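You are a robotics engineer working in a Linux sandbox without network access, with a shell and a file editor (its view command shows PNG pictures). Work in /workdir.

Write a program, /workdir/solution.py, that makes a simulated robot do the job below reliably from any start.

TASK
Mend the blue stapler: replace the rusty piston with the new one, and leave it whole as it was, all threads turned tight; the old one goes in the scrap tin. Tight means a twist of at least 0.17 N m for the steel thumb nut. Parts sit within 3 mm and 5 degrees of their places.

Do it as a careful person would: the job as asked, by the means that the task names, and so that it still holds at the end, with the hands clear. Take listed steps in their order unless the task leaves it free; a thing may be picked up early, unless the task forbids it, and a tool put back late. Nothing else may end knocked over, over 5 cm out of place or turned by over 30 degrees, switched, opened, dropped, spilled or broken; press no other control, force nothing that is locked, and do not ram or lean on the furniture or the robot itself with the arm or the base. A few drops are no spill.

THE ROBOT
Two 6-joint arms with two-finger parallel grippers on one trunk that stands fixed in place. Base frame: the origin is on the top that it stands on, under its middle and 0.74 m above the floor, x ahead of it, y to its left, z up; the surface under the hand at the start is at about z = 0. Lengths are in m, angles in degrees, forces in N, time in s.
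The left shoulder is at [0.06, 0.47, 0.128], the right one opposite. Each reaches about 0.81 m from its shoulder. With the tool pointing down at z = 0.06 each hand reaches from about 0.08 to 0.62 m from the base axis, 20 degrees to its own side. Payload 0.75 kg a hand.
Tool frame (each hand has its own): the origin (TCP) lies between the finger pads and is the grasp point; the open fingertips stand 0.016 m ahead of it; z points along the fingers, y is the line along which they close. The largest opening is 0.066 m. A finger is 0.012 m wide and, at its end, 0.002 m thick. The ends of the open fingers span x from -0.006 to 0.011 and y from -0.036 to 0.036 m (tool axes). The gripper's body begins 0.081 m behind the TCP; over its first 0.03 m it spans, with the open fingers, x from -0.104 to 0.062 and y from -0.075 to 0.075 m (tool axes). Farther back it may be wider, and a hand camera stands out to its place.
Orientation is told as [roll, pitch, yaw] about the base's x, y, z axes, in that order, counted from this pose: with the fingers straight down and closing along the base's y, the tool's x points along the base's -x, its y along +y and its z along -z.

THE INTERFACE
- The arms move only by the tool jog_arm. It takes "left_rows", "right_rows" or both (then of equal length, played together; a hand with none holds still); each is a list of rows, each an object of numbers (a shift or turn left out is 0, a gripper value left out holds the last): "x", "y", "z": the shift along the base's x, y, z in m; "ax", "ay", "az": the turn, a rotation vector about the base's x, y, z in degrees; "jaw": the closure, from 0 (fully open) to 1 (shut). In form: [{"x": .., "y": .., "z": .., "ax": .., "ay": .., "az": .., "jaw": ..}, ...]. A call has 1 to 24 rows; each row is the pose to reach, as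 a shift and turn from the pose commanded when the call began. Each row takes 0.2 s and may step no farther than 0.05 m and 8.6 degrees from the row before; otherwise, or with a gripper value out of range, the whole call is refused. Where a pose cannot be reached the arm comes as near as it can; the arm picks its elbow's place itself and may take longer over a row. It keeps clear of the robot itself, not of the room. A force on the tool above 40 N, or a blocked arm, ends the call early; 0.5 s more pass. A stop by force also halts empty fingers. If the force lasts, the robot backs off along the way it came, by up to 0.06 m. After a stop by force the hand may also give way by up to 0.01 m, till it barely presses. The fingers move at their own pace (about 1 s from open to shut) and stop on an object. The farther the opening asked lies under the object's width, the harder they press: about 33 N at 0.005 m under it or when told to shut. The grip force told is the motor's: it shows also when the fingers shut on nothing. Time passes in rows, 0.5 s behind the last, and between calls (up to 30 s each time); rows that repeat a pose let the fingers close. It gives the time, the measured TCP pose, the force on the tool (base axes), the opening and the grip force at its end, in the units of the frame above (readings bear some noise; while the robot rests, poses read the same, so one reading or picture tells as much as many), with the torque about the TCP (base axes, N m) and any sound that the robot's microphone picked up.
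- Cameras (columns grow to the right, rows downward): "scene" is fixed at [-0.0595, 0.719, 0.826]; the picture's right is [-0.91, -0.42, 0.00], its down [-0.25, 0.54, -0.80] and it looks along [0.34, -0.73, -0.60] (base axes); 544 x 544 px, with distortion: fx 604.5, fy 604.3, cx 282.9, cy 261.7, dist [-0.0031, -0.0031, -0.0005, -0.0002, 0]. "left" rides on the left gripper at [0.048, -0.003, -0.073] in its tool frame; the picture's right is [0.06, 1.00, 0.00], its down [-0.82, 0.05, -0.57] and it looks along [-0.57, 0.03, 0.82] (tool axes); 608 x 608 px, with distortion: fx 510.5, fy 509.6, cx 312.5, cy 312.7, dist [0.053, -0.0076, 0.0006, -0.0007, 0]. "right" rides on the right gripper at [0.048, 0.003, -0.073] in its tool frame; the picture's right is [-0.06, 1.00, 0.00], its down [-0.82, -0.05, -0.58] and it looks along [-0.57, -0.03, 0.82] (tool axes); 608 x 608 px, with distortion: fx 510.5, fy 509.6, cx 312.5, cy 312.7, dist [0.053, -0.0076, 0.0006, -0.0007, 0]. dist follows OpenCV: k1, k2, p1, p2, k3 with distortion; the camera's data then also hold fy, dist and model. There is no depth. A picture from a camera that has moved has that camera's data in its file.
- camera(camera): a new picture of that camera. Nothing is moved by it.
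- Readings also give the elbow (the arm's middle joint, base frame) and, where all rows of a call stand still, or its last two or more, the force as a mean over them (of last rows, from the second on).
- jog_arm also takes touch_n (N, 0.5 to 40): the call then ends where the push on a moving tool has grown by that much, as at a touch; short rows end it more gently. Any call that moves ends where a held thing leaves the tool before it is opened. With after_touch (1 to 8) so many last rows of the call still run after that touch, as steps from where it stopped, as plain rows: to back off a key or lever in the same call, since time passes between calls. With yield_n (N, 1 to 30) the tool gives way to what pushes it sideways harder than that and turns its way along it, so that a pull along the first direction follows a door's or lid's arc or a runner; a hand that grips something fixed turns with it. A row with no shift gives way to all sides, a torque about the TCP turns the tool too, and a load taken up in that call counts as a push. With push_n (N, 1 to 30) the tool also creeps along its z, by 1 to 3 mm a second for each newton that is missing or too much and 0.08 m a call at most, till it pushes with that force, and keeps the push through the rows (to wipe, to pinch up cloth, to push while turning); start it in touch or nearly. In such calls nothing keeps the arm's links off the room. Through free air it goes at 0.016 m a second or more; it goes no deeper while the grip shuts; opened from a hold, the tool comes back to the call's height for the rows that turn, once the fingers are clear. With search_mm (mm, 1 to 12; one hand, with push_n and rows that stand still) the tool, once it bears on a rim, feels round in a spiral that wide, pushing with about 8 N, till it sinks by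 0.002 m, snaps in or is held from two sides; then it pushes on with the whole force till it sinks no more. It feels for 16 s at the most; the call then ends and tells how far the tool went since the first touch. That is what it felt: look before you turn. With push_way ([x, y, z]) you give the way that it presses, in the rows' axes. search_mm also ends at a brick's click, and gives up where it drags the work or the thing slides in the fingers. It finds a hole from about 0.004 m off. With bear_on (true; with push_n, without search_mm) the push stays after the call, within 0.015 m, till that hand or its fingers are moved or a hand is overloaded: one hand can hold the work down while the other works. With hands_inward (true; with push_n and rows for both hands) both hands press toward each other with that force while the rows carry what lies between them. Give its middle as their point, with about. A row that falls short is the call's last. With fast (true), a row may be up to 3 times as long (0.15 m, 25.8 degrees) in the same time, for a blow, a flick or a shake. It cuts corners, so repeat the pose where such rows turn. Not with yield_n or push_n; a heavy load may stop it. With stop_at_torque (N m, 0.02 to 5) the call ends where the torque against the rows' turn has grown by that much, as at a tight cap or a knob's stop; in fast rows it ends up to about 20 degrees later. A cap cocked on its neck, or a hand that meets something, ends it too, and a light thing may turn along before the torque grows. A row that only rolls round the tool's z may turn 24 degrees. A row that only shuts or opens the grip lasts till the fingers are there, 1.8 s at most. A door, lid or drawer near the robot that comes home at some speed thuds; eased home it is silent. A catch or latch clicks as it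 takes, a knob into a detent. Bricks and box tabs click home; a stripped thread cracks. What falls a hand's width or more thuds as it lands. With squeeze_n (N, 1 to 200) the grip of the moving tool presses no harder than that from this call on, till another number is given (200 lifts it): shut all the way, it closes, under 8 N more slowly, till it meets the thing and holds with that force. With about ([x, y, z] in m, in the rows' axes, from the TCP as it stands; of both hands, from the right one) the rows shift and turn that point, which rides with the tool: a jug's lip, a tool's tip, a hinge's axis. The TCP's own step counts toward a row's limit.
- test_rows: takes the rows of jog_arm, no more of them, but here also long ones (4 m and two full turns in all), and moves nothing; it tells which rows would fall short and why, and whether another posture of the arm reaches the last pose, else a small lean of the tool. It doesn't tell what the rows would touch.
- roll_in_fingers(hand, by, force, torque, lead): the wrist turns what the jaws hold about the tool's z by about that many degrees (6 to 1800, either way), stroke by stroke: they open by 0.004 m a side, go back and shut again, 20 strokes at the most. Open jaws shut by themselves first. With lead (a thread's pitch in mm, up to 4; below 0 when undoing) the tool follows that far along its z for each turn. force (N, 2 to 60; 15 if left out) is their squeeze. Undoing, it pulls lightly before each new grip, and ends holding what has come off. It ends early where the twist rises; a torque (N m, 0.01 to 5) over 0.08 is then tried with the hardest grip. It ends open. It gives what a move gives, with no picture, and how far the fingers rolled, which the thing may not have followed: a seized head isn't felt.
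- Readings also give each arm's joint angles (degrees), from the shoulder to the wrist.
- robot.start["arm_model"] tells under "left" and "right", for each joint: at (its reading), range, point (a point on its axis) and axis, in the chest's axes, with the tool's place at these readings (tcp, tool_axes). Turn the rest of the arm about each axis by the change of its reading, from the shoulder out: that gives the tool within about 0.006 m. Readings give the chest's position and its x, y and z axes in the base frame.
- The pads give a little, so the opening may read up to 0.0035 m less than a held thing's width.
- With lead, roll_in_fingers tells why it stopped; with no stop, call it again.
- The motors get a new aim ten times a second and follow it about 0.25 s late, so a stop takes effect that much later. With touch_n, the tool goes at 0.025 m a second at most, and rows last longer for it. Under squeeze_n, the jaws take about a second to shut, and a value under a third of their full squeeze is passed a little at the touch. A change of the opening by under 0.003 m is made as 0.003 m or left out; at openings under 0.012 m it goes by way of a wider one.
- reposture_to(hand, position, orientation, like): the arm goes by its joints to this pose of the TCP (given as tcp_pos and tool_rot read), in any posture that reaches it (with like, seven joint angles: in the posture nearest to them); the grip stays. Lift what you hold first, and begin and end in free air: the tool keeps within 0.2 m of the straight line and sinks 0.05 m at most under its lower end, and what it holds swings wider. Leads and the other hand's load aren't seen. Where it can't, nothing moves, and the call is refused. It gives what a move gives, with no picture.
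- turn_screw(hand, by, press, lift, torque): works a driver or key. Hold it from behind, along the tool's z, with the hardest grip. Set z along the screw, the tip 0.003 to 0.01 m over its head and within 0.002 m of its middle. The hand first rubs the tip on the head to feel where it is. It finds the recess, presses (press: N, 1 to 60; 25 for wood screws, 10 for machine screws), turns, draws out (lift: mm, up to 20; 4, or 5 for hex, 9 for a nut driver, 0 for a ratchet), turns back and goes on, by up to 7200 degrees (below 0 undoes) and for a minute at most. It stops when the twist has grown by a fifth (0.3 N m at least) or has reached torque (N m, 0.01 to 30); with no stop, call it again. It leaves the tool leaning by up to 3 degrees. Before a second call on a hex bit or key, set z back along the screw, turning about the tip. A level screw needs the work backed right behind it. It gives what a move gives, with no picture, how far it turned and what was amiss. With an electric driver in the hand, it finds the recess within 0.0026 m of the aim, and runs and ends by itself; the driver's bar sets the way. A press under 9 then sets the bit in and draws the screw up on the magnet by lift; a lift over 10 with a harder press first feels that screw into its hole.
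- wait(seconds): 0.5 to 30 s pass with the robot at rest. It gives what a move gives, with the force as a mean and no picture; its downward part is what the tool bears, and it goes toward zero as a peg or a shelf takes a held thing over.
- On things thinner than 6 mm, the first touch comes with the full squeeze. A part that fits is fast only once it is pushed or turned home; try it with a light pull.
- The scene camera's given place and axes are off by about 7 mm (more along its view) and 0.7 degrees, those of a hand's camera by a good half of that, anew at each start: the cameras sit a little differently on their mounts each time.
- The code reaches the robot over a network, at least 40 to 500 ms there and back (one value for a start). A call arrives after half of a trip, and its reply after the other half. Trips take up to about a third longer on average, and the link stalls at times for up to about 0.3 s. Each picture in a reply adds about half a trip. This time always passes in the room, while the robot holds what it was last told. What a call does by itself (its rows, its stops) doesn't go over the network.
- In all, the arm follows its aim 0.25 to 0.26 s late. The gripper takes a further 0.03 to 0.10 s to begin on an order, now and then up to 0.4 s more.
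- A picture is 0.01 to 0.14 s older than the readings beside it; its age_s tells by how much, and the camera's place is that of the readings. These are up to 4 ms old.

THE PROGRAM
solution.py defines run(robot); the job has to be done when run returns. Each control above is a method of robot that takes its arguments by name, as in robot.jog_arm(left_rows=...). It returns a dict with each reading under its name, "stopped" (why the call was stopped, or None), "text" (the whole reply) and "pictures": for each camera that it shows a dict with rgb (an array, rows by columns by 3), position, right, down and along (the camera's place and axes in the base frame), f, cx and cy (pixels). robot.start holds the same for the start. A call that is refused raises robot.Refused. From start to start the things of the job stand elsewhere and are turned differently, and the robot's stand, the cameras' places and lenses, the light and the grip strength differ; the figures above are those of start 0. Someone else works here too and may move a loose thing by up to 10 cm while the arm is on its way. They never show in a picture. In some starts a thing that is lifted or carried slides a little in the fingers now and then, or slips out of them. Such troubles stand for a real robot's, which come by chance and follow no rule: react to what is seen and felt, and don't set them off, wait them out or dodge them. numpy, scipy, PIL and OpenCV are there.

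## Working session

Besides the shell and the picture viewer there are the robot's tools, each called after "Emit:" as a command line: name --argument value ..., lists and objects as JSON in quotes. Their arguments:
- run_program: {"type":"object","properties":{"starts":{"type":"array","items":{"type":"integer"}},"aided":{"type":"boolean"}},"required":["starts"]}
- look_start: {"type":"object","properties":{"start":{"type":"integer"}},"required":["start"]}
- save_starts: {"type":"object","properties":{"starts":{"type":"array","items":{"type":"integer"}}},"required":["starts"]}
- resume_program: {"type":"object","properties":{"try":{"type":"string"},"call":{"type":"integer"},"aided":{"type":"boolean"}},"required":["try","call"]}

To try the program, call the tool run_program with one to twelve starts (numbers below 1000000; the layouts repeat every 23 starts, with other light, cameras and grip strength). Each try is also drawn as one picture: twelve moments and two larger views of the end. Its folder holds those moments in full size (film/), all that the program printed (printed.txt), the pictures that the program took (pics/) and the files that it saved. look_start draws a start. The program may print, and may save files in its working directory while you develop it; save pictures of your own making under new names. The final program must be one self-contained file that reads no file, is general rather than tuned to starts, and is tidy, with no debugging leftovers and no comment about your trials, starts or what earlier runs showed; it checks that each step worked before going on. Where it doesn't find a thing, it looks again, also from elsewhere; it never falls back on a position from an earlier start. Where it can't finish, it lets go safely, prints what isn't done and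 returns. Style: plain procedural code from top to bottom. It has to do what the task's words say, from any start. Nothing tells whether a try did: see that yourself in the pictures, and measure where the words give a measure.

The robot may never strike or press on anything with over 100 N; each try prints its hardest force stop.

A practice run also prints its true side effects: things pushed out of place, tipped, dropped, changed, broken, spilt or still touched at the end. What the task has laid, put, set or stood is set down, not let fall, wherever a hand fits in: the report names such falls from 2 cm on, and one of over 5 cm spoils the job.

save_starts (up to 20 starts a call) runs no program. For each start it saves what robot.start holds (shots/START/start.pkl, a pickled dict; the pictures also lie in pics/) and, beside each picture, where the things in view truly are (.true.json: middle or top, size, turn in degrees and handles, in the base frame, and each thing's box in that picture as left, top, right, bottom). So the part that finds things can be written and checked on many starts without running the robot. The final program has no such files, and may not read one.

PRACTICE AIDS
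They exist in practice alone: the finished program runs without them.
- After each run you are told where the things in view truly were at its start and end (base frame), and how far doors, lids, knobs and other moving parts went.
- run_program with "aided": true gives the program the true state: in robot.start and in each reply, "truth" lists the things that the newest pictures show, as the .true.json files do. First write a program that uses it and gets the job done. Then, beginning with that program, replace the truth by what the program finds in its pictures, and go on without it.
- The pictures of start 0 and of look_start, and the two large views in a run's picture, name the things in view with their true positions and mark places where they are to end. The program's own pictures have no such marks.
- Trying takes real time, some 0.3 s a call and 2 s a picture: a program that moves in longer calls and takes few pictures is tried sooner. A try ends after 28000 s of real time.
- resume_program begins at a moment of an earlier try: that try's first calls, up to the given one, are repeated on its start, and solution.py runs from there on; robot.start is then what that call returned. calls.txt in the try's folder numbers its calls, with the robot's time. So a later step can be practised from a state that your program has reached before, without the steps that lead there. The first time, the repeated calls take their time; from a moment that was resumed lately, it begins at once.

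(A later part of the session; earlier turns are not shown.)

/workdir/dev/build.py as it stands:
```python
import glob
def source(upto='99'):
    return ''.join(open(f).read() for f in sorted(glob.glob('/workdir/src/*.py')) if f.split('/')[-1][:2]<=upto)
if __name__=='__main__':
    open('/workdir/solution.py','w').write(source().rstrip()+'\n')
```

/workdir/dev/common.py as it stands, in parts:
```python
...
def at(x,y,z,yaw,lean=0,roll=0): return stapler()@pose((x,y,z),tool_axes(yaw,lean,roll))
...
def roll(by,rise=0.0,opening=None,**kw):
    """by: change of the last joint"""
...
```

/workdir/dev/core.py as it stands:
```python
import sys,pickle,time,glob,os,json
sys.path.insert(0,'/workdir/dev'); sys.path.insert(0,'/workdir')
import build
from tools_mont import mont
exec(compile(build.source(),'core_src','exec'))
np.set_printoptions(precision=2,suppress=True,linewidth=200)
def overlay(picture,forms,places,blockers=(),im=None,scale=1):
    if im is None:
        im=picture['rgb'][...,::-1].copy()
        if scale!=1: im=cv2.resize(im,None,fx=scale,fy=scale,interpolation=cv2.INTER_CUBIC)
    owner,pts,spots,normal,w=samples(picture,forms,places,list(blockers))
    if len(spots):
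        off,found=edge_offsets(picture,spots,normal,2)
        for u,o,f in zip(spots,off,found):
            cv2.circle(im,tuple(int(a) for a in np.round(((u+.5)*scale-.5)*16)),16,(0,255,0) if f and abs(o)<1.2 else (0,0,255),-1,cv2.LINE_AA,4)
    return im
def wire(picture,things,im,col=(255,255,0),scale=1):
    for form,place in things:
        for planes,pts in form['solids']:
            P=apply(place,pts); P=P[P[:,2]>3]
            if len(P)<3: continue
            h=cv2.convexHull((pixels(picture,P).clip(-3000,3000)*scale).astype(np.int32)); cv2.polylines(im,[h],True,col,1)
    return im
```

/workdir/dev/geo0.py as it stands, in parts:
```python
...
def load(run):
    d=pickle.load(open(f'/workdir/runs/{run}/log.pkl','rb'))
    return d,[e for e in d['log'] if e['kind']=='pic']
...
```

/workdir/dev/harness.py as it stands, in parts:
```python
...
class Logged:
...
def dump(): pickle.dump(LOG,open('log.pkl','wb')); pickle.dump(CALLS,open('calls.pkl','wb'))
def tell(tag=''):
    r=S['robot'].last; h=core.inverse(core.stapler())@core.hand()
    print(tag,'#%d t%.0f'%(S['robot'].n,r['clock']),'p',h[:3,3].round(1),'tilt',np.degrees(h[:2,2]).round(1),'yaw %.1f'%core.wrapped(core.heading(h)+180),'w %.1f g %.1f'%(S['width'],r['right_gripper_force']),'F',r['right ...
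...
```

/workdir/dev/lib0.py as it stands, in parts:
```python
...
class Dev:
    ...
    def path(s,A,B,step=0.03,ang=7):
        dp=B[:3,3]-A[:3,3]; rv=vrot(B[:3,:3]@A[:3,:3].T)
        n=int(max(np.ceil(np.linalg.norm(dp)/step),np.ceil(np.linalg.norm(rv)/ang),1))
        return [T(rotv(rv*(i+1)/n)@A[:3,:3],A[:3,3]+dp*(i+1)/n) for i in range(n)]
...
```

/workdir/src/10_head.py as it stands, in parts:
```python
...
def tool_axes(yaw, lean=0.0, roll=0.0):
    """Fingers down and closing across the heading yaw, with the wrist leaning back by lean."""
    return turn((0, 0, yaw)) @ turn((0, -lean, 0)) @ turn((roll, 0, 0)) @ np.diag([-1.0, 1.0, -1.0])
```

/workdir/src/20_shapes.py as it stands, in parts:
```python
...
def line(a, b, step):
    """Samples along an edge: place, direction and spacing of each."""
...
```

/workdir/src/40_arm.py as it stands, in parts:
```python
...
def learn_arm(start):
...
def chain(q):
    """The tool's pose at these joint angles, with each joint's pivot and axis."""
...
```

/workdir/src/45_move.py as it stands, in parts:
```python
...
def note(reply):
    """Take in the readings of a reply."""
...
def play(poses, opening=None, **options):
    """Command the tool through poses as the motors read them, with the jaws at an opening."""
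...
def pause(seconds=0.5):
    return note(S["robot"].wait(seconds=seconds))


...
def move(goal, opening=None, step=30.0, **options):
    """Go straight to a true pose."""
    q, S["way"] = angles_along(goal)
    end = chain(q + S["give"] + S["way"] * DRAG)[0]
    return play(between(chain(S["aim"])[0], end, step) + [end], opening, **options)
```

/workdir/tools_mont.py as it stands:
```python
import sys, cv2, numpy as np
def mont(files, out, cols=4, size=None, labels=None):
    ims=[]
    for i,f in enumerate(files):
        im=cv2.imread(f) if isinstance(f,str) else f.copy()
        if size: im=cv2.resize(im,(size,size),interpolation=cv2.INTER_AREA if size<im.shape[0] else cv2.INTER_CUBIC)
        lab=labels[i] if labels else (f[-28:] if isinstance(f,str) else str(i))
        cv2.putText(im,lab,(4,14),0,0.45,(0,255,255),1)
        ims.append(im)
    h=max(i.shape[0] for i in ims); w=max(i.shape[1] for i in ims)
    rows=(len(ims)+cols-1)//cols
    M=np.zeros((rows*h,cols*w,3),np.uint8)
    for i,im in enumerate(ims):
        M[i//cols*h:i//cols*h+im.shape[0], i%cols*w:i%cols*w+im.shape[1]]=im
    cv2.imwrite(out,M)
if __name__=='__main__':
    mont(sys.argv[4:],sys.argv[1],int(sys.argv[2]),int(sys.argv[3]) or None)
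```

Emit:
resume_program --try "009_start0" --call 92 --aided true

```text
start 0: the program ran to its end; ended at 144 s after 28 calls; force stops 0; side effects: none; picture: runs/011_start0/film.png
truly, at the start (base frame, m): new piston middle [0.36, -0.289, 0.062], turned -90.0 degrees; stapler head cover middle [0.32, -0.03, 0.169], turned -90.0 degrees; steel thumb nut middle [0.32, 0.004, 0.188], turned -90.0 degrees; steel thumb nut middle [0.32, -0.064, 0.188], turned -90.0 degrees; scrap tin top [0.225, -0.315, 0.016], turned -90.0 degrees; scrap tin middle [0.225, -0.315, 0.025], turned -90.0 degrees; seat foam middle [0.48, 0.6, 0.032]; clamped air stapler middle [0.32, -0.099, 0.103], turned -90.0 degrees; bare seat pad middle [0.48, 0.6, 0.008], turned -94.0 degrees; service board middle [0.3, -0.08, 0.031], turned -90.0 degrees; pliers middle [0.571, 0.305, 0.008], turned -2.0 degrees
truly, at the end (base frame, m): new piston middle [0.36, -0.289, 0.062], turned -90.0 degrees; stapler head cover middle [0.32, -0.03, 0.169], turned -90.0 degrees; steel thumb nut middle [0.32, 0.004, 0.188], turned -90.0 degrees; steel thumb nut middle [0.32, -0.064, 0.188], turned -90.0 degrees; scrap tin top [0.225, -0.315, 0.016], turned -90.0 degrees; clamped air stapler middle [0.32, -0.099, 0.103], turned -90.0 degrees; service board middle [0.3, -0.08, 0.031], turned -90.0 degrees; stapler leaflet middle [0.581, -0.11, 0.133], turned -95.0 degrees; scrap tin middle [0.225, -0.315, 0.025], turned -90.0 degrees; seat foam middle [0.48, 0.6, 0.032]; bare seat pad middle [0.48, 0.6, 0.008], turned -94.0 degrees; tape measure middle [0.524, 0.194, 0.033], turned -96.0 degrees; pliers middle [0.571, 0.305, 0.008], turned -2.0 degrees
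.16 -0.31  1.25  0.18] q [ 56.8  27.8  49.4   0.3 102.9  14.6]
 #109 t126 p [  3.9 -31.8 233.3] tilt [0.5 0.1] yaw 39.8 w 35.9 g 0.2 F [1.9, 2.7, 1.3] M [-0.01, 0.03, -0.02] lead [ 0.14  0.01 -2.2  -0.31  1.27  0.19] q [ 56.8  27.7  49.5   0.3 102.8  14.6]
roll #110 t127 p [  3.8 -32.8 233.6] tilt [ 1.  -0.5] yaw -9.7 w 35.9 g 0.0 F [1.9, 2.6, 0.7] M [-0.02, 0.02, 0.03] lead [-0.12 -0.04 -2.08  0.49  0.92  0.6 ] q [ 57.1  27.8  49.4  -0.5 103.2  64.2]
roll #111 t128 p [  3.3 -34.9 238.6] tilt [ 1.3 -1. ] yaw -59.8 w 35.9 g 0.0 F [-2.9, -2.8, -2.6] M [0.07, -0.02, 0.04] lead [-0.23  0.01 -1.2   0.97 -0.2   0.53] q [ 57.2  27.7  48.5  -0.9 104.3 114.3]
roll #112 t130 p [  2.3 -35.2 242.9] tilt [ 1.1 -1. ] yaw -110.0 w 35.9 g 0.0 F [-3.1, -4.9, -2.5] M [0.08, -0.09, -0.04] lead [-0.25 -0.21  0.02  0.86 -1.33  0.3 ] q [ 57.2  27.9  47.3  -0.8 105.5 164.5]
roll #113 t131 p [  3.6 -33.7 240.1] tilt [ 1.5 -0.7] yaw -55.8 w 35.9 g 0.0 F [0.5, 1.0, 1.0] M [-0.07, 0.04, 0.03] lead [-0.28 -0.15 -0.63  0.99 -0.32 -0.51] q [ 57.2  27.9  47.9  -1.  104.4 110.3]
roll #114 t132 p [  2.7 -31.6 234.4] tilt [ 1.  -0.5] yaw -0.7 w 35.9 g 0.0 F [2.7, 5.4, 2.9] M [-0.06, 0.11, -0.02] lead [-0.3  -0.2  -1.66  0.45  0.68 -0.58] q [ 57.2  27.9  48.9  -0.4 103.4  55.4]
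roll #115 t133 p [  2.9 -31.6 233.2] tilt [0.2 0. ] yaw 54.2 w 35.9 g 0.0 F [0.1, 0.4, -0.9] M [0.02, -0.07, 0.02] lead [ 0.1  -0.16 -1.95 -0.49  0.91 -0.5 ] q [ 56.9  27.9  49.2   0.5 103.2   0.3]
roll #116 t134 p [  2.5 -33.2 236.6] tilt [-0.  -0.1] yaw 109.3 w 35.9 g 0.0 F [-3.7, -4.6, -3.0] M [0.04, -0.08, -0.05] lead [ 0.2  -0.14 -1.31 -0.58  0.03 -0.32] q [ 56.8  27.9  48.6   0.6 104.1 -54.9]
roll #117 t136 p [  1.6 -34.9 242.4] tilt [-0.1 -0.2] yaw 164.2 w 35.9 g 0.3 F [-3.7, -6.4, -3.4] M [0.09, -0.04, -0.01] lead [ 0.23 -0.07 -0.29 -0.57 -1.13 -0.4 ] q [  56.7   27.8   47.6    0.6  105.3 -109.8]
roll #118 t137 p [  1.9 -35.2 242.8] tilt [ 0.3 -0.7] yaw -141.0 w 35.9 g 0.1 F [-2.9, -6.9, -3.3] M [0.08, -0.04, 0.0] lead [ 0.05 -0.25  0.1   0.02 -1.48 -0.63] q [  56.9   28.    47.2    0.   105.6 -164.5]
roll #119 t140 p [  1.8 -35.  242. ] tilt [ 0.8 -1. ] yaw -109.8 w 35.9 g 0.0 F [-2.8, -4.7, -3.0] M [0.03, 0.02, -0.03] lead [-0.21 -0.3   0.01  0.59 -1.41  0.47] q [ 57.2  28.   47.3  -0.6 105.5 164.4]
roll #120 t144 p [  2.9 -35.  243.5] tilt [ 0.5 -0.6] yaw -140.7 w 35.9 g 0.0 F [-3.4, -6.6, -5.2] M [0.08, -0.06, -0.01] lead [ 0.07 -0.35  0.4   0.18 -1.52 -0.26] q [  56.9   28.1   46.9   -0.1  105.6 -164.9]
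```

```bash
cd /workdir; cut -c1-230 runs/011_start0/printed.txt | head -16
```

```text
 #93 t101 p [  1.  -33.9 238.3] tilt [0.6 0.9] yaw 59.9 w 35.9 g 0.0 F [-2.8, -4.3, -2.7] M [0.05, -0.06, 0.01] lead [-0.04  0.49 -2.57 -0.61  1.34  0.01] q [ 56.8  26.4  50.7   0.7 102.3  -5.4]
roll #94 t102 p [  2.3 -34.  241.8] tilt [1.4 0.9] yaw 4.8 w 35.9 g 0.0 F [-0.4, -3.1, -1.1] M [0.05, -0.05, 0.03] lead [-0.16  0.48 -1.86  0.04  1.08 -0.06] q [ 57.   26.4  50.    0.  102.5  49.7]
roll #95 t104 p [  2.  -34.9 245.7] tilt [1.6 0.4] yaw -50.1 w 35.9 g 0.0 F [-1.5, -3.2, -0.9] M [-0.04, 0.01, 0.0] lead [-0.33  0.22 -0.67  0.55 -0.08 -0.01] q [ 57.1  26.7  48.8  -0.5 103.7 104.6]
roll #96 t105 p [  1.6 -35.5 245.5] tilt [ 1.3 -0.3] yaw -105.0 w 35.9 g 0.0 F [-3.4, -4.8, -2.2] M [-0.01, 0.05, 0.03] lead [-0.38 -0.31  0.17  0.7  -1.13  0.08] q [ 57.2  27.2  48.   -0.6 104.7 159.6]
roll #97 t106 p [  2.8 -33.2 242. ] tilt [ 1.6 -0.1] yaw -51.0 w 35.9 g 0.1 F [-0.4, 0.4, 0.7] M [-0.08, 0.04, -0.03] lead [-0.45 -0.45 -0.3   0.78 -0.17 -0.98] q [ 57.2  27.3  48.5  -0.7 103.8 105.6]
roll #98 t107 p [  2.6 -31.7 238.2] tilt [1.  0.3] yaw 4.5 w 35.9 g 0.1 F [-0.6, -1.4, -1.0] M [0.07, -0.08, 0.0] lead [-0.29 -0.54 -0.89  0.06  0.48 -0.49] q [ 57.1  27.4  49.1   0.  103.1  50.1]
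roll #99 t108 p [  2.1 -32.8 238.5] tilt [0.6 0.4] yaw 59.4 w 35.9 g 0.1 F [0.3, -0.5, -1.1] M [0.01, -0.04, -0.03] lead [-0.1  -0.36 -1.12 -0.37  0.37 -0.49] q [ 56.9  27.2  49.3   0.4 103.2  -4.9]
roll #100 t110 p [  1.2 -33.5 244.8] tilt [0.4 0.6] yaw 114.2 w 35.9 g 0.1 F [-3.9, -5.1, -2.9] M [0.08, -0.04, 0.01] lead [-0.05 -0.48  0.33 -0.57 -0.95 -0.71] q [ 56.8  27.4  47.8   0.6 104.6 -59.6]
roll #101 t111 p [  2.  -35.1 245.3] tilt [ 0.4 -0.1] yaw 169.3 w 35.9 g 0.1 F [-2.0, -3.6, -2.2] M [0.0, 0.02, -0.02] lead [-0.02 -0.86  1.06 -0.18 -1.87 -0.48] q [  56.8   27.7   47.1    0.3  105.5 -114.9]
roll #102 t112 p [  2.5 -34.  244.8] tilt [ 0.9 -0.3] yaw -135.9 w 35.9 g 0.1 F [0.5, 0.6, 0.6] M [-0.04, 0.06, 0.02] lead [-0.25 -0.96  1.11  0.36 -1.6  -0.77] q [  57.    27.8   47.1   -0.3  105.2 -169.6]
roll #103 t116 p [  2.2 -34.  240.7] tilt [ 0.9 -0.6] yaw -104.6 w 35.9 g 0.1 F [-2.2, -5.2, -3.2] M [0.08, -0.09, -0.02] lead [-0.32 -0.96  0.29  0.46 -1.12  0.48] q [ 57.1  27.8  47.9  -0.4 104.7 159.2]
roll #104 t120 p [  2.9 -34.9 242.4] tilt [ 0.7 -0.5] yaw -135.8 w 35.9 g 0.1 F [-2.7, -5.7, -3.6] M [0.08, -0.04, -0.03] lead [-0.13 -0.92  0.59  0.3  -1.41 -0.57] q [  56.9   27.8   47.6   -0.2  105.  -169.8]
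roll #105 t122 p [  3.1 -31.9 239.1] tilt [0.4 0.4] yaw 60.2 w 35.9 g 0.1 F [0.2, 0.5, 0.9] M [0.04, -0.01, 0.02] lead [-0.02 -0.92 -0.06 -0.47 -0.26  0.36] q [ 56.8  27.8  48.2   0.5 103.9  -5.7]
   ! 106 jog_arm 122.8 ["stopped in row 1 (right hand): the force on the tool changed by as much as was asked; the commanded pose now lies on the row's line, as far along as the tool got"]
touch #106 t123 p [  3.4 -31.6 238.6] tilt [0.4 0.4] yaw 59.8 w 35.9 g 0.0 F [1.8, 3.9, 3.1] M [-0.08, 0.02, 0.05] lead [ 0.15 -0.15 -0.9  -0.5   0.3   0.15] q [ 56.8  27.9  48.2   0.5 103.8  -5.3]
stopped in row 1 (right hand): the force on the tool changed by as much as was asked; the commanded pose now lies on the row's line, as far along as the tool got
```

```bash
cd /workdir; cat >> dev/common.py <<'EOF'
def sync():
    g=chain(S['aim'])[0]; rpy=Rotation.from_matrix(g[:3,:3]@tool_axes(0)).as_euler('xyz',degrees=True)
    return note(S['robot'].reposture_to(hand='right',position=(g[:3,3]/1000).tolist(),orientation=rpy.tolist(),like=np.insert(S['q'],2,0).tolist()))
EOF
cat > solution.py <<'EOF'
import sys; sys.path.insert(0,'/workdir/dev')
from common import *
def run(robot):
    try:
        S['robot']=Logged(robot); st=robot.start
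        learn_arm(st); S.update({'cover on':True,'nuts on':[0,1],'give':GIVE.copy(),'way':np.zeros(6)})
        S['x'][PLACE]=(320,-30,0)
        tell(); pause(); tell(); sync(); tell('sync')
        R=np.random.default_rng(int(st['right_tcp_pos'][0]*1e4))
        out=[]
        for g in [(0,-34,260,60,0),(0,34,260,60,16),(40,-259,200,30,5),(-110,-60,120,60,5)]:
            move(at(g[0],g[1],290,g[3],20)); move(at(*g)); tell()
            if g[1]==-34:
                for b in (165,-330,165): roll(b); tell('roll')
            q0=S['q'].copy(); give=(S['aim']-S['q'])*0+GIVE
            for k in range(40):
                q=S['q']; a0=S['aim']
                aim=q+give+R.uniform(-1,1,6)*np.array([.7,1.6,1.2,.9,1.2,.8])-0.4*(q-q0)
                play([chain(aim)[0]]*(1+k%2))
                out.append((g[1],1+k%2,q,a0,S['aim'],S['q']))
            move(at(g[0],g[1],290,g[3],20))
        pickle.dump(out,open('steps.pkl','wb'))
    finally:
        dump()
EOF
```

```text
(no output)
```

Emit:
run_program --starts '[0,5,7]' --aided true

```text
start 0: the program ran to its end; ended at 179 s after 177 calls; force stops 0; side effects: none; picture: runs/012_start0/film.png
truly, at the start (base frame, m): new piston middle [0.36, -0.289, 0.062], turned -90.0 degrees; stapler head cover middle [0.32, -0.03, 0.169], turned -90.0 degrees; steel thumb nut middle [0.32, 0.004, 0.188], turned -90.0 degrees; steel thumb nut middle [0.32, -0.064, 0.188], turned -90.0 degrees; scrap tin top [0.225, -0.315, 0.016], turned -90.0 degrees; scrap tin middle [0.225, -0.315, 0.025], turned -90.0 degrees; seat foam middle [0.48, 0.6, 0.032]; clamped air stapler middle [0.32, -0.099, 0.103], turned -90.0 degrees; bare seat pad middle [0.48, 0.6, 0.008], turned -94.0 degrees; service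 board middle [0.3, -0.08, 0.031], turned -90.0 degrees; pliers middle [0.571, 0.305, 0.008], turned -2.0 degrees
truly, at the end (base frame, m): new piston middle [0.36, -0.289, 0.062], turned -90.0 degrees; stapler head cover middle [0.32, -0.03, 0.169], turned -90.0 degrees; steel thumb nut middle [0.32, 0.004, 0.188], turned -90.0 degrees; steel thumb nut middle [0.32, -0.064, 0.188], turned -90.0 degrees; scrap tin top [0.225, -0.315, 0.016], turned -90.0 degrees; clamped air stapler middle [0.32, -0.099, 0.103], turned -90.0 degrees; service board middle [0.3, -0.08, 0.031], turned -90.0 degrees; scrap tin middle [0.225, -0.315, 0.025], turned -90.0 degrees; seat foam middle [0.48, 0.6, 0.032]; bare seat pad middle [0.48, 0.6, 0.008], turned -94.0 degrees; stapler leaflet middle [0.581, -0.11, 0.133], turned -95.0 degrees; pliers middle [0.571, 0.305, 0.008], turned -2.0 degrees
 #0 t0 p [ -31.  -273.   372.8] tilt [-0.4 -0.3] yaw 0.0 w 66.0 g 0.1 F [0.0, 0.3, -1.0] M [0.02, -0.02, 0.03] lead [0. 0. 0. 0. 0. 0.] q [ 36.1  -7.6  69.9   0.1 118.2  36. ]
 #1 t1 p [ -31.1 -272.8  372.7] tilt [-0.3 -0.3] yaw 0.1 w 66.0 g 0.1 F [0.8, -0.4, 1.2] M [-0.05, 0.05, 0.04] lead [-0.1   0.04 -0.06  0.1   0.06  0.01] q [ 36.2  -7.6  70.   -0.  118.1  36. ]
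sync #2 t2 p [ -31.2 -272.8  372.7] tilt [-0.4 -0.3] yaw 0.1 w 66.0 g 0.0 F [0.2, -0.7, 1.5] M [-0.04, 0.02, -0.01] lead [-0.08  0.   -0.02  0.03 -0.02  0.01] q [ 36.2  -7.6  70.    0.  118.2  36. ]
 #4 t6 p [  0.8 -33.2 255.4] tilt [ 0.1 -0.9] yaw 59.7 w 66.0 g 0.0 F [-3.9, -7.0, -4.0] M [0.06, -0.05, 0.0] lead [ 0.14 -0.06 -1.   -0.09  0.29 -0.04] q [ 57.6  30.   41.   -0.6 109.6  -2.4]
roll #5 t8 p [  0.9 -32.7 255.4] tilt [ 0.1 -0.9] yaw -104.5 w 66.0 g 0.1 F [-3.7, -5.5, -2.8] M [0.0, 0.01, 0.03] lead [ 0.13 -0.24 -0.69 -0.07  0.16  0.75] q [ 57.6  30.2  40.7  -0.6 109.8 161.8]
roll #6 t12 p [  1.2 -31.4 253.3] tilt [ 0.1 -1.1] yaw -136.1 w 66.0 g 0.1 F [-3.8, -5.4, -3.1] M [0.07, -0.06, 0.04] lead [ 0.01 -0.58 -0.54  0.11  0.22 -0.91] q [  57.7   30.6   40.6   -0.8  109.7 -166.5]
roll #7 t14 p [  0.6 -31.7 254.5] tilt [-0. -1.] yaw 60.6 w 66.0 g 0.0 F [-1.4, -1.6, -1.3] M [-0.01, 0.03, 0.03] lead [ 0.02 -0.61 -0.25 -0.07 -0.11  0.75] q [ 57.7  30.6  40.3  -0.6 110.   -3.2]
 #50 t54 p [  0.4  36.  256.3] tilt [ 8.1 12.8] yaw 59.8 w 66.0 g 0.2 F [0.5, 1.3, 2.9] M [-0.08, 0.06, 0.02] lead [-0.25 -0.59  0.82  0.37 -0.85 -0.46] q [61.7 30.9 40.9 -1.1 93.   1.8]
 #93 t97 p [  43.2 -258.   201. ] tilt [4.4 2. ] yaw 30.0 w 66.0 g 0.0 F [0.4, -0.7, 1.0] M [-0.01, -0.02, 0.02] lead [-0.19 -0.12  0.41  0.17 -0.4  -0.27] q [ 31.3  -4.  100.   -0.6  79.3   1.4]
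 #136 t140 p [-109.   -57.2  119.1] tilt [2.5 3.7] yaw 60.0 w 66.0 g 0.0 F [-0.3, 0.6, 2.4] M [-0.08, -0.01, 0.02] lead [-0.15 -0.31  0.5  -0.11 -0.64 -0.23] q [69.  10.2 98.2 -1.1 67.3  9.3]

start 5: the program ran to its end; ended at 221 s after 177 calls; force stops 0; side effects: none; picture: runs/012_start5/film.png
truly, at the start (base frame, m): new piston middle [0.36, -0.289, 0.062], turned -90.0 degrees; stapler head cover middle [0.32, -0.03, 0.169], turned -90.0 degrees; steel thumb nut middle [0.32, 0.004, 0.188], turned -90.0 degrees; steel thumb nut middle [0.32, -0.064, 0.188], turned -90.0 degrees; scrap tin top [0.225, -0.315, 0.016], turned -90.0 degrees; scrap tin middle [0.225, -0.315, 0.025], turned -90.0 degrees; clamped air stapler middle [0.32, -0.099, 0.103], turned -90.0 degrees; seat foam middle [0.48, 0.6, 0.032]; service board middle [0.3, -0.08, 0.031], turned -90.0 degrees; bare seat pad middle [0.48, 0.6, 0.008], turned -94.0 degrees; staple strip middle [0.548, -0.342, 0.009], turned -85.0 degrees; staple strip middle [0.553, -0.368, 0.009], turned -88.0 degrees; staple box middle [0.549, -0.368, 0.014], turned -87.0 degrees; staple strip middle [0.558, -0.394, 0.009], turned -84.0 degrees; stapler leaflet middle [0.588, -0.083, 0.133], turned -93.0 degrees
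truly, at the end (base frame, m): stapler head cover middle [0.32, -0.03, 0.169], turned -90.0 degrees; steel thumb nut middle [0.32, 0.004, 0.188], turned -90.0 degrees; steel thumb nut middle [0.32, -0.064, 0.188], turned -90.0 degrees; scrap tin top [0.225, -0.315, 0.016], turned -90.0 degrees; clamped air stapler middle [0.32, -0.099, 0.103], turned -90.0 degrees; service board middle [0.3, -0.08, 0.031], turned -90.0 degrees; scrap tin middle [0.225, -0.315, 0.025], turned -90.0 degrees; seat foam middle [0.48, 0.6, 0.032]; bare seat pad middle [0.48, 0.6, 0.008], turned -94.0 degrees; stapler leaflet middle [0.588, -0.083, 0.133], turned -93.0 degrees
 #0 t0 p [ -25.  -266.7  350.7] tilt [-0.5 -0.3] yaw 0.1 w 65.9 g 0.0 F [-0.7, -0.9, -0.1] M [0.04, -0.02, 0.01] lead [0. 0. 0. 0. 0. 0.] q [ 36.4  -7.9  74.9   0.1 113.5  36.3]
 #1 t1 p [ -24.6 -266.4  350.6] tilt [-0.4 -0.3] yaw 0.1 w 65.9 g 0.2 F [1.9, 0.8, 2.7] M [-0.05, 0.11, 0.02] lead [-0.04 -0.06  0.04  0.06  0.06  0.02] q [ 36.4  -7.8  74.9   0.  113.5  36.3]
sync #2 t2 p [ -24.6 -266.4  350.4] tilt [-0.4 -0.3] yaw 0.1 w 65.9 g 0.0 F [-0.6, -0.5, 1.5] M [0.02, 0.01, 0.03] lead [-0.04 -0.04 -0.01  0.06  0.1   0.02] q [ 36.4  -7.9  75.    0.  113.4  36.3]
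 #4 t7 p [  0.1 -33.3 253.5] tilt [ 0.1 -0.9] yaw 60.1 w 65.9 g 0.1 F [-4.0, -5.8, -3.3] M [0.09, -0.02, 0.02] lead [ 0.08  0.33 -2.05 -0.09  0.95  0.1 ] q [ 57.6  29.7  42.   -0.6 109.   -2.7]
roll #5 t10 p [  0.8 -31.7 253.4] tilt [ 0.1 -0.9] yaw -104.3 w 65.9 g 0.1 F [-2.0, -4.3, -2.1] M [0.08, -0.06, 0.0] lead [ 0.02 -0.29 -1.03 -0.07  0.54  0.65] q [ 57.7  30.3  41.   -0.6 109.4 161.7]
roll #6 t14 p [  0.8 -31.7 253.5] tilt [ 0.1 -1.2] yaw -135.4 w 65.9 g 0.0 F [-3.2, -4.2, -1.3] M [0.07, 0.03, -0.01] lead [-0.04 -0.58 -0.5   0.1   0.09 -0.45] q [  57.7   30.6   40.5   -0.8  109.9 -167.2]
roll #7 t16 p [  0.3 -31.5 254.5] tilt [-0.2 -1.3] yaw 60.7 w 65.9 g 0.1 F [-0.9, -0.3, 1.2] M [-0.07, -0.03, 0.0] lead [-0.03 -0.99  0.41 -0.05 -0.69  0.62] q [ 57.7  31.   39.5  -0.6 110.6  -3.2]
 #50 t67 p [  0.6  35.3 254.8] tilt [ 7.9 13. ] yaw 60.0 w 65.9 g 0.0 F [0.6, 2.1, 1.8] M [-0.05, 0.01, -0.03] lead [ 0.14 -0.09 -0.36 -0.07 -0.06  0.12] q [61.5 30.4 42.  -0.7 92.3  1.4]
 #93 t120 p [  42.1 -258.5  199.9] tilt [4.3 2.1] yaw 30.2 w 65.9 g 0.1 F [0.8, 0.3, 2.2] M [-0.02, 0.05, 0.01] lead [-0.14  0.08 -0.03  0.05 -0.07 -0.01] q [ 31.3  -4.1 100.4  -0.5  79.    1.1]
 #136 t173 p [-108.4  -58.4  117.4] tilt [2.6 3.7] yaw 60.2 w 65.9 g 0.1 F [-0.1, 1.2, 2.4] M [-0.11, -0.04, -0.02] lead [-0.05 -0.26  0.09 -0.02 -0.29  0.03] q [68.8 10.1 98.6 -1.2 66.9  9. ]

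start 7: the program ran to its end; ended at 195 s after 177 calls; force stops 0; side effects: none; picture: runs/012_start7/film.png
truly, at the start (base frame, m): new piston middle [0.36, -0.289, 0.062], turned -90.0 degrees; stapler head cover middle [0.32, -0.03, 0.169], turned -90.0 degrees; steel thumb nut middle [0.32, 0.004, 0.188], turned -90.0 degrees; steel thumb nut middle [0.32, -0.064, 0.188], turned -90.0 degrees; scrap tin top [0.225, -0.315, 0.016], turned -90.0 degrees; scrap tin middle [0.225, -0.315, 0.025], turned -90.0 degrees; clamped air stapler middle [0.32, -0.099, 0.103], turned -90.0 degrees; seat foam middle [0.48, 0.6, 0.032]; service board middle [0.3, -0.08, 0.031], turned -90.0 degrees; loose thread middle [0.167, 0.624, 0.001]; bare seat pad middle [0.48, 0.6, 0.008], turned -94.0 degrees; pliers middle [0.504, 0.313, 0.008], turned 2.0 degrees; staple strip middle [0.567, -0.347, 0.009], turned -78.0 degrees; stapler leaflet middle [0.591, -0.079, 0.133], turned -86.0 degrees; staple strip middle [0.575, -0.372, 0.009], turned -81.0 degrees; staple box middle [0.571, -0.373, 0.014], turned -80.0 degrees
truly, at the end (base frame, m): new piston middle [0.36, -0.289, 0.062], turned -90.0 degrees; stapler head cover middle [0.32, -0.03, 0.169], turned -90.0 degrees; steel thumb nut middle [0.32, 0.004, 0.188], turned -90.0 degrees; steel thumb nut middle [0.32, -0.064, 0.188], turned -90.0 degrees; clamped air stapler middle [0.32, -0.099, 0.103], turned -90.0 degrees; service board middle [0.3, -0.08, 0.031], turned -90.0 degrees; scrap tin middle [0.225, -0.315, 0.025], turned -90.0 degrees; seat foam middle [0.48, 0.6, 0.032]; loose thread middle [0.167, 0.624, 0.001]; bare seat pad middle [0.48, 0.6, 0.008], turned -94.0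 degrees; stapler leaflet middle [0.591, -0.079, 0.133], turned -86.0 degrees; pliers middle [0.504, 0.313, 0.008], turned 2.0 degrees
 #0 t0 p [ -15.9 -257.4  350.5] tilt [-0.5 -0.2] yaw 0.2 w 66.0 g 0.1 F [0.5, 0.4, -0.1] M [-0.01, -0.01, 0.0] lead [0. 0. 0. 0. 0. 0.] q [ 36.8  -5.4  72.3   0.1 113.7  36.6]
 #1 t1 p [ -16.3 -257.3  350.5] tilt [-0.4 -0.3] yaw 0.2 w 66.0 g 0.0 F [0.6, -0.6, 0.0] M [0.04, -0.01, 0.03] lead [-0.13  0.07 -0.08  0.11  0.04 -0.04] q [ 36.9  -5.5  72.4   0.  113.7  36.6]
sync #2 t2 p [ -16.2 -257.1  350.2] tilt [-0.5 -0.3] yaw 0.2 w 66.0 g 0.1 F [0.8, -0.8, 0.9] M [0.0, 0.03, -0.04] lead [-0.11  0.01 -0.07  0.04  0.02 -0.04] q [ 36.9  -5.4  72.4   0.1 113.7  36.7]
 #4 t6 p [  1.2 -32.9 253.8] tilt [ 0.  -0.9] yaw 60.1 w 66.0 g 0.0 F [-3.9, -5.7, -3.6] M [0.08, -0.02, 0.01] lead [ 0.16 -0.16 -1.17 -0.08  0.45  0.11] q [ 57.5  30.2  41.2  -0.6 109.5  -2.8]
roll #5 t9 p [  1.6 -32.1 254.3] tilt [-0.  -0.9] yaw -104.3 w 66.0 g 0.0 F [0.9, 1.1, 0.8] M [-0.1, 0.06, 0.0] lead [ 0.18 -0.5  -0.47 -0.17  0.17  0.7 ] q [ 57.5  30.5  40.5  -0.5 109.8 161.6]
roll #6 t12 p [  1.6 -31.7 253.9] tilt [-0. -1.] yaw -135.7 w 66.0 g 0.1 F [0.9, 0.8, 0.0] M [-0.07, 0.04, 0.0] lead [ 0.13 -0.64 -0.32 -0.09  0.11 -0.72] q [  57.6   30.7   40.3   -0.6  109.8 -167. ]
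roll #7 t15 p [  1.1 -31.5 253. ] tilt [-0.1 -1.2] yaw 60.7 w 66.0 g 0.0 F [-2.7, -3.6, -3.3] M [0.05, -0.05, 0.0] lead [ 0.05 -0.83 -0.17 -0.06 -0.17  0.61] q [ 57.7  30.9  40.2  -0.6 110.1  -3.3]
 #50 t60 p [  0.5  36.3 254. ] tilt [ 7.8 13. ] yaw 60.1 w 66.0 g 0.0 F [-0.4, 0.7, 1.5] M [0.04, -0.01, 0.0] lead [ 0.02 -0.42  0.07 -0.04 -0.26  0.23] q [61.6 30.7 41.6 -0.7 92.5  1.4]
 #93 t106 p [  42.8 -258.6  199.2] tilt [4.2 1.9] yaw 30.1 w 66.0 g 0.0 F [0.1, 0.4, 0.5] M [0.01, -0.04, -0.02] lead [-0.13 -0.16  0.13  0.15 -0.27 -0.11] q [ 31.3  -3.9 100.3  -0.6  79.1   1.3]
 #136 t153 p [-108.7  -58.7  117.8] tilt [2.8 3.6] yaw 60.1 w 66.0 g 0.0 F [-0.8, 0.5, 1.1] M [-0.1, 0.0, 0.04] lead [-0.18 -0.18  0.07  0.21 -0.38 -0.29] q [69.  10.1 98.6 -1.4 67.   9.4]
```

```bash
cd /workdir; cat > dev/an_steps.py <<'EOF'
import pickle,numpy as np,cv2,sys
im=np.full((3*400,6*300,3),255,np.uint8)
cols={-34:(0,0,255),34:(0,150,0),-259:(255,0,0),-60:(0,0,0)}
for r,s in enumerate((0,5,7)):
    D=pickle.load(open(f'runs/012_start{s}/steps.pkl','rb'))
    for j in range(6):
        ox,oy=j*300+150,r*400+200
        for k in range(-4,5):
            cv2.line(im,(ox+k*35,oy-190),(ox+k*35,oy+190),(200,200,200) if k else (0,0,0)); cv2.line(im,(ox-145,oy+k*45),(ox+145,oy+k*45),(200,200,200) if k else (0,0,0))
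        for g,n,q,a0,a1,q1 in D:
            x=a1[j]-q[j]; y=q1[j]-q[j]
            cv2.circle(im,(int(ox+x*70),int(oy-y*90)),2,cols[g],-1 if n==2 else 1)
cv2.imwrite('tmp/m.png',im)
EOF
python3 dev/an_steps.py
```

```text
(no output)
```

View /workdir/tmp/m.png

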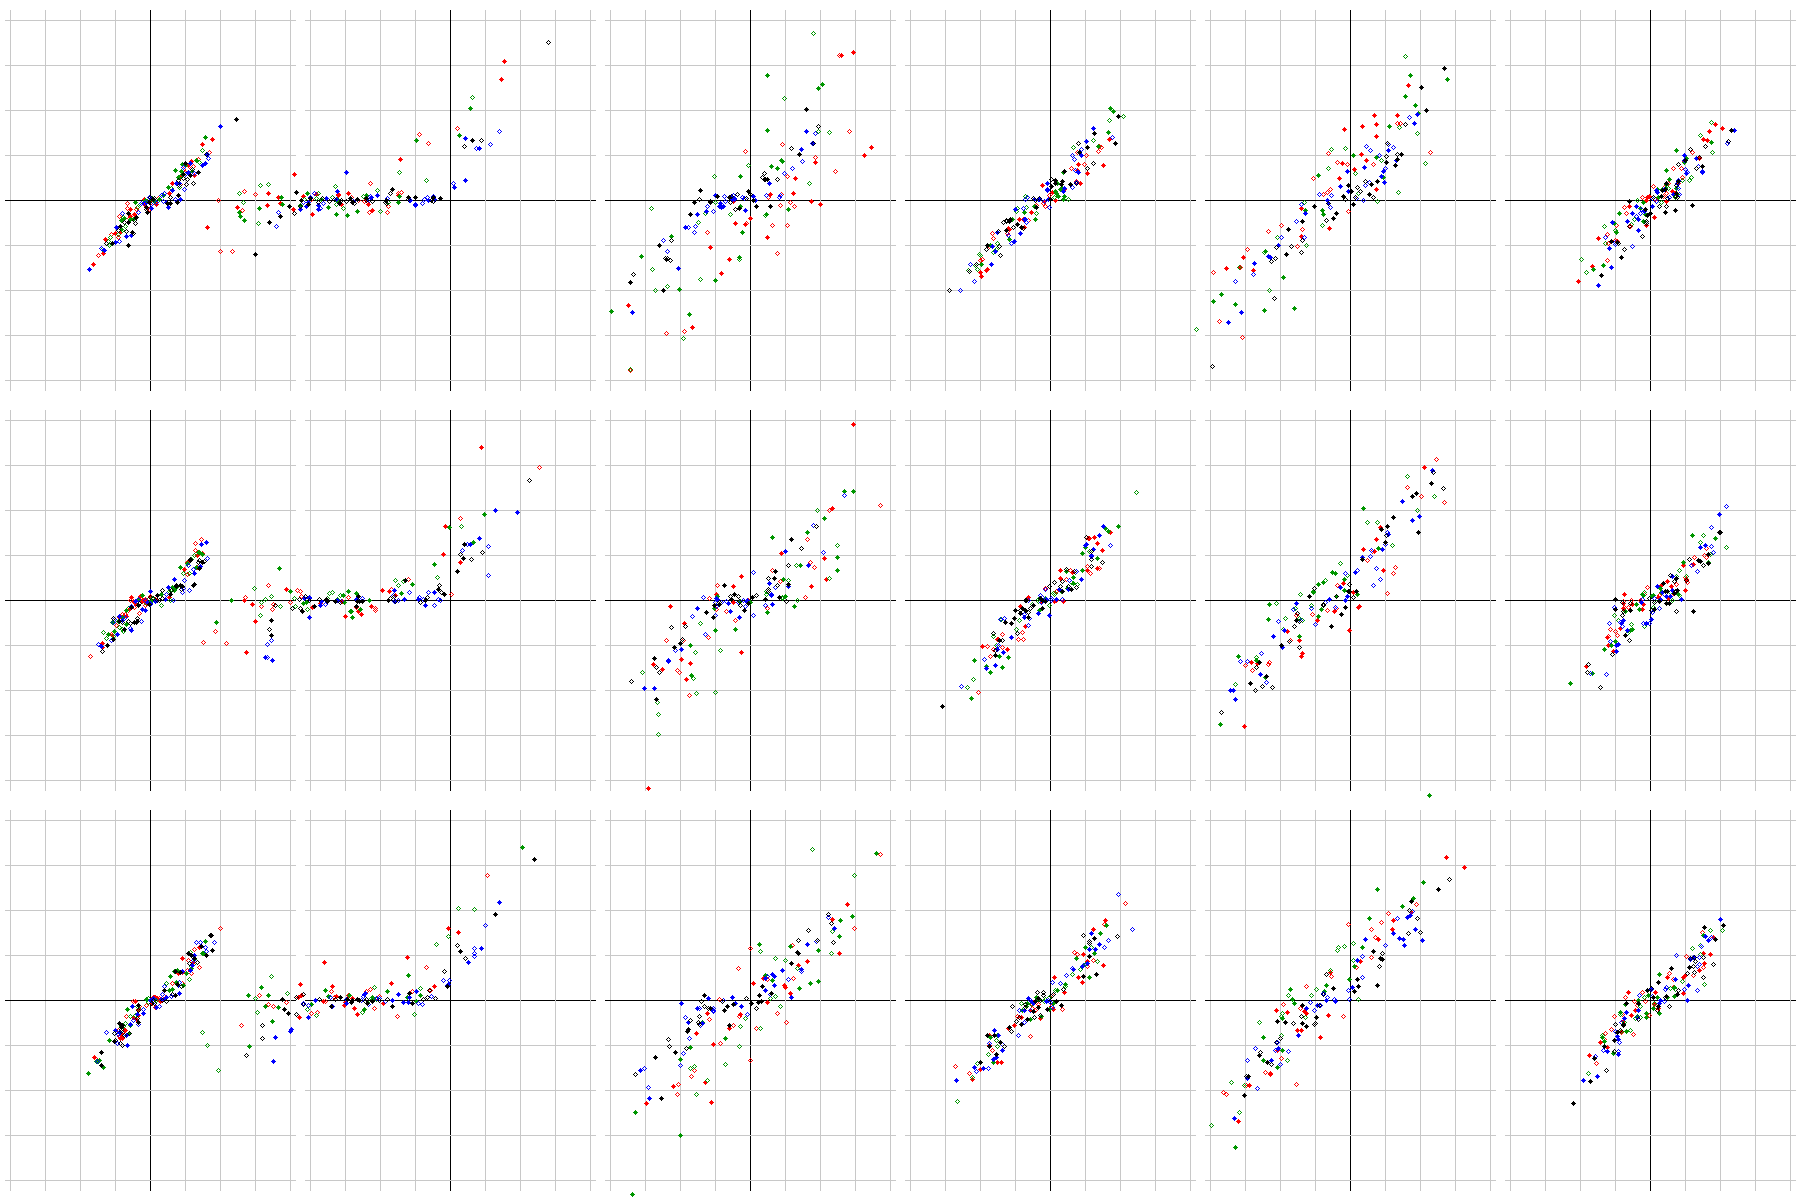

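```bash
cd /workdir; cat > dev/an_steps2.py <<'EOF'
from core import *
im=np.full((3*400,1700,3),255,np.uint8)
for r,s in enumerate((0,5,7)):
    D=pickle.load(open(f'/workdir/runs/012_start{s}/steps.pkl','rb'))
    for j,c in ((2,(0,0,255)),(4,(255,0,0)),(3,(0,150,0))):
        oy=r*400+200
        for k in range(-3,4): cv2.line(im,(0,oy+k*60),(1700,oy+k*60),(200,200,200) if k else (0,0,0))
        pts=[]
        for i,(g,n,q,a0,a1,q1) in enumerate(D):
            y=a1[j]-q1[j]-np.clip((q1[j]-q[j])/.15,-1,1)*[0,0,.35,.12,.2][j]
            pts.append((20+i*10,int(oy-y*120)))
        cv2.polylines(im,[np.array(pts)],False,c,1)
cv2.imwrite('/workdir/tmp/m.png',im)
EOF
cd dev; python3 an_steps2.py
```

```text
(no output)
```

View /workdir/tmp/m.png

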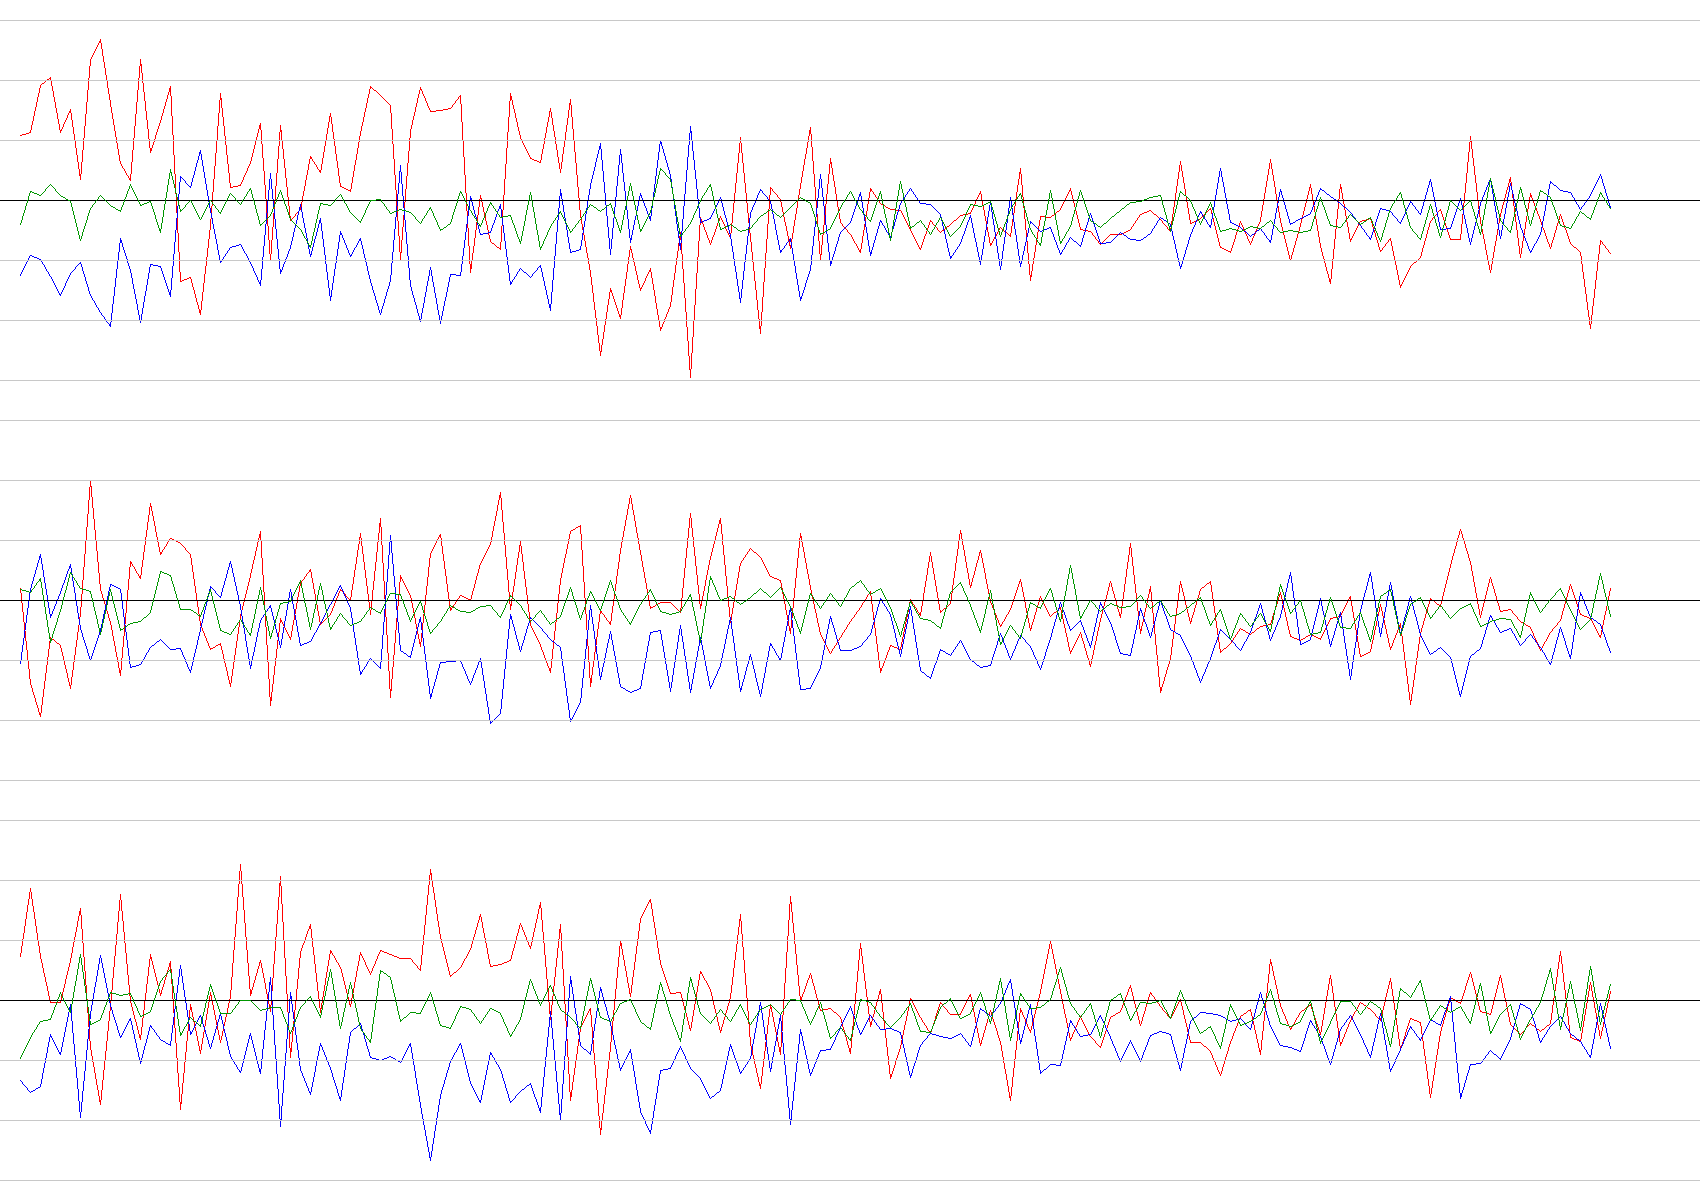

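```bash
cd /workdir; cat > dev/an_steps3.py <<'EOF'
from core import *
for grp in ((-34,34),(-259,-60)):
  X=[];Y=[];Z=[]
  for s in (0,5,7):
    D=pickle.load(open(f'/workdir/runs/012_start{s}/steps.pkl','rb'))
    C=[c for c in pickle.load(open(f'/workdir/runs/012_start{s}/calls.pkl','rb'))]
    byaim={tuple(c['aim'].round(6)):c for c in C}
    for g,n,q,a0,a1,q1 in D:
        if g not in grp: continue
        raw=np.array(byaim[tuple(a0.round(6))]['r']['right_joint angles'])[JOINTS]
        X.append(np.r_[a1-a0,np.clip((q1-q)/.15,-1,1),1]); Y.append(a1-q1); Z.append(raw-q1)
  X,Y,Z=map(np.array,(X,Y,Z)); print('raw-ik',Z.mean(0),Z.std(0))
  for name,YY in (('ik',Y),('raw',Y-Z)):
    B=np.linalg.lstsq(X,YY,rcond=None)[0]; print(name); print(B.T.round(2)); E=YY-X@B; print('sd',YY.std(0),E.std(0)); print(np.corrcoef(E.T)[2].round(2))
EOF
cd dev; python3 an_steps3.py
```

```text
raw-ik [-0.01  0.01 -0.02  0.    0.01 -0.  ] [0.04 0.07 0.12 0.04 0.08 0.04]
ik
[[ 0.13  0.   -0.03 -0.05 -0.    0.03  0.08  0.01  0.02  0.01 -0.   -0.02  0.02]
 [-0.09  0.44 -0.05 -0.08  0.13  0.01  0.11  0.23  0.05  0.06 -0.07 -0.07 -1.7 ]
 [ 0.06 -0.05  0.13 -0.08 -0.1   0.07 -0.    0.21 -0.02  0.12  0.08 -0.02  0.1 ]
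 [-0.02 -0.01  0.02  0.22  0.01  0.02  0.02 -0.01 -0.01 -0.   -0.   -0.01 -0.07]
 [-0.04  0.04  0.06  0.04  0.22 -0.02  0.01 -0.12  0.06 -0.04 -0.05  0.03 -0.38]
 [-0.04  0.01 -0.   -0.02 -0.03  0.3   0.   -0.01  0.01  0.01  0.02 -0.03  0.03]]
sd [0.16 0.79 0.46 0.19 0.34 0.2 ] [0.09 0.5  0.4  0.13 0.28 0.13]
[-0.02 -0.2   1.    0.05 -0.83  0.02]
raw
[[ 0.12  0.   -0.03 -0.04 -0.01  0.02  0.09  0.01  0.02  0.   -0.   -0.02  0.03]
 [-0.08  0.44 -0.05 -0.09  0.15  0.01  0.11  0.27  0.05  0.06 -0.08 -0.07 -1.71]
 [ 0.06 -0.04  0.13 -0.06 -0.11  0.08 -0.    0.14 -0.01  0.11  0.09 -0.04  0.12]
 [-0.   -0.01  0.02  0.22  0.02  0.01  0.01 -0.01 -0.01  0.    0.01 -0.   -0.07]
 [-0.03  0.03  0.06  0.03  0.22 -0.03  0.   -0.07  0.05 -0.04 -0.05  0.03 -0.4 ]
 [-0.05  0.   -0.01  0.   -0.03  0.3   0.   -0.01  0.02 -0.    0.03 -0.02  0.03]]
sd [0.16 0.8  0.47 0.19 0.33 0.2 ] [0.1  0.49 0.42 0.13 0.28 0.13]
[ 0.   -0.17  1.    0.03 -0.82  0.01]
raw-ik [-0.01 -0.    0.   -0.   -0.   -0.  ] [0.04 0.04 0.04 0.04 0.05 0.05]
ik
[[ 0.18 -0.01  0.02 -0.07 -0.01  0.03  0.06  0.02 -0.02  0.04  0.   -0.03  0.1 ]
 [ 0.05  0.36 -0.03 -0.09  0.04  0.09 -0.03  0.48  0.01  0.07 -0.02 -0.06 -1.16]
 [-0.04 -0.02  0.27 -0.01 -0.08 -0.01  0.03  0.    0.11  0.    0.08  0.   -0.17]
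 [-0.07  0.01 -0.    0.24 -0.02 -0.03  0.04 -0.03  0.01 -0.01  0.02  0.01 -0.1 ]
 [-0.    0.01 -0.05 -0.04  0.17  0.01 -0.   -0.    0.09  0.01  0.06 -0.03 -0.25]
 [ 0.06 -0.01  0.02 -0.03 -0.01  0.3  -0.04  0.02 -0.03  0.    0.01 -0.05  0.11]]
sd [0.17 0.74 0.35 0.18 0.27 0.2 ] [0.11 0.37 0.2  0.12 0.18 0.14]
[-0.02 -0.15  1.    0.14 -0.5  -0.07]
raw
[[ 0.17 -0.01  0.02 -0.07 -0.01  0.02  0.07  0.02 -0.01  0.04  0.   -0.02  0.11]
 [ 0.05  0.36 -0.02 -0.09  0.04  0.1  -0.03  0.49  0.    0.07 -0.01 -0.06 -1.16]
 [-0.05 -0.02  0.27 -0.02 -0.08 -0.    0.04 -0.01  0.12 -0.    0.08 -0.01 -0.17]
 [-0.06  0.01 -0.01  0.23 -0.01 -0.01  0.03 -0.02  0.02 -0.01  0.02  0.01 -0.1 ]
 [ 0.01  0.01 -0.05 -0.04  0.15  0.   -0.01  0.    0.08  0.01  0.07 -0.02 -0.25]
 [ 0.07 -0.01  0.03 -0.05 -0.02  0.28 -0.05  0.02 -0.05  0.01  0.01 -0.03  0.11]]
sd [0.18 0.74 0.35 0.18 0.26 0.2 ] [0.11 0.37 0.19 0.12 0.17 0.15]
[-0.04 -0.14  1.    0.2  -0.46 -0.12]
```

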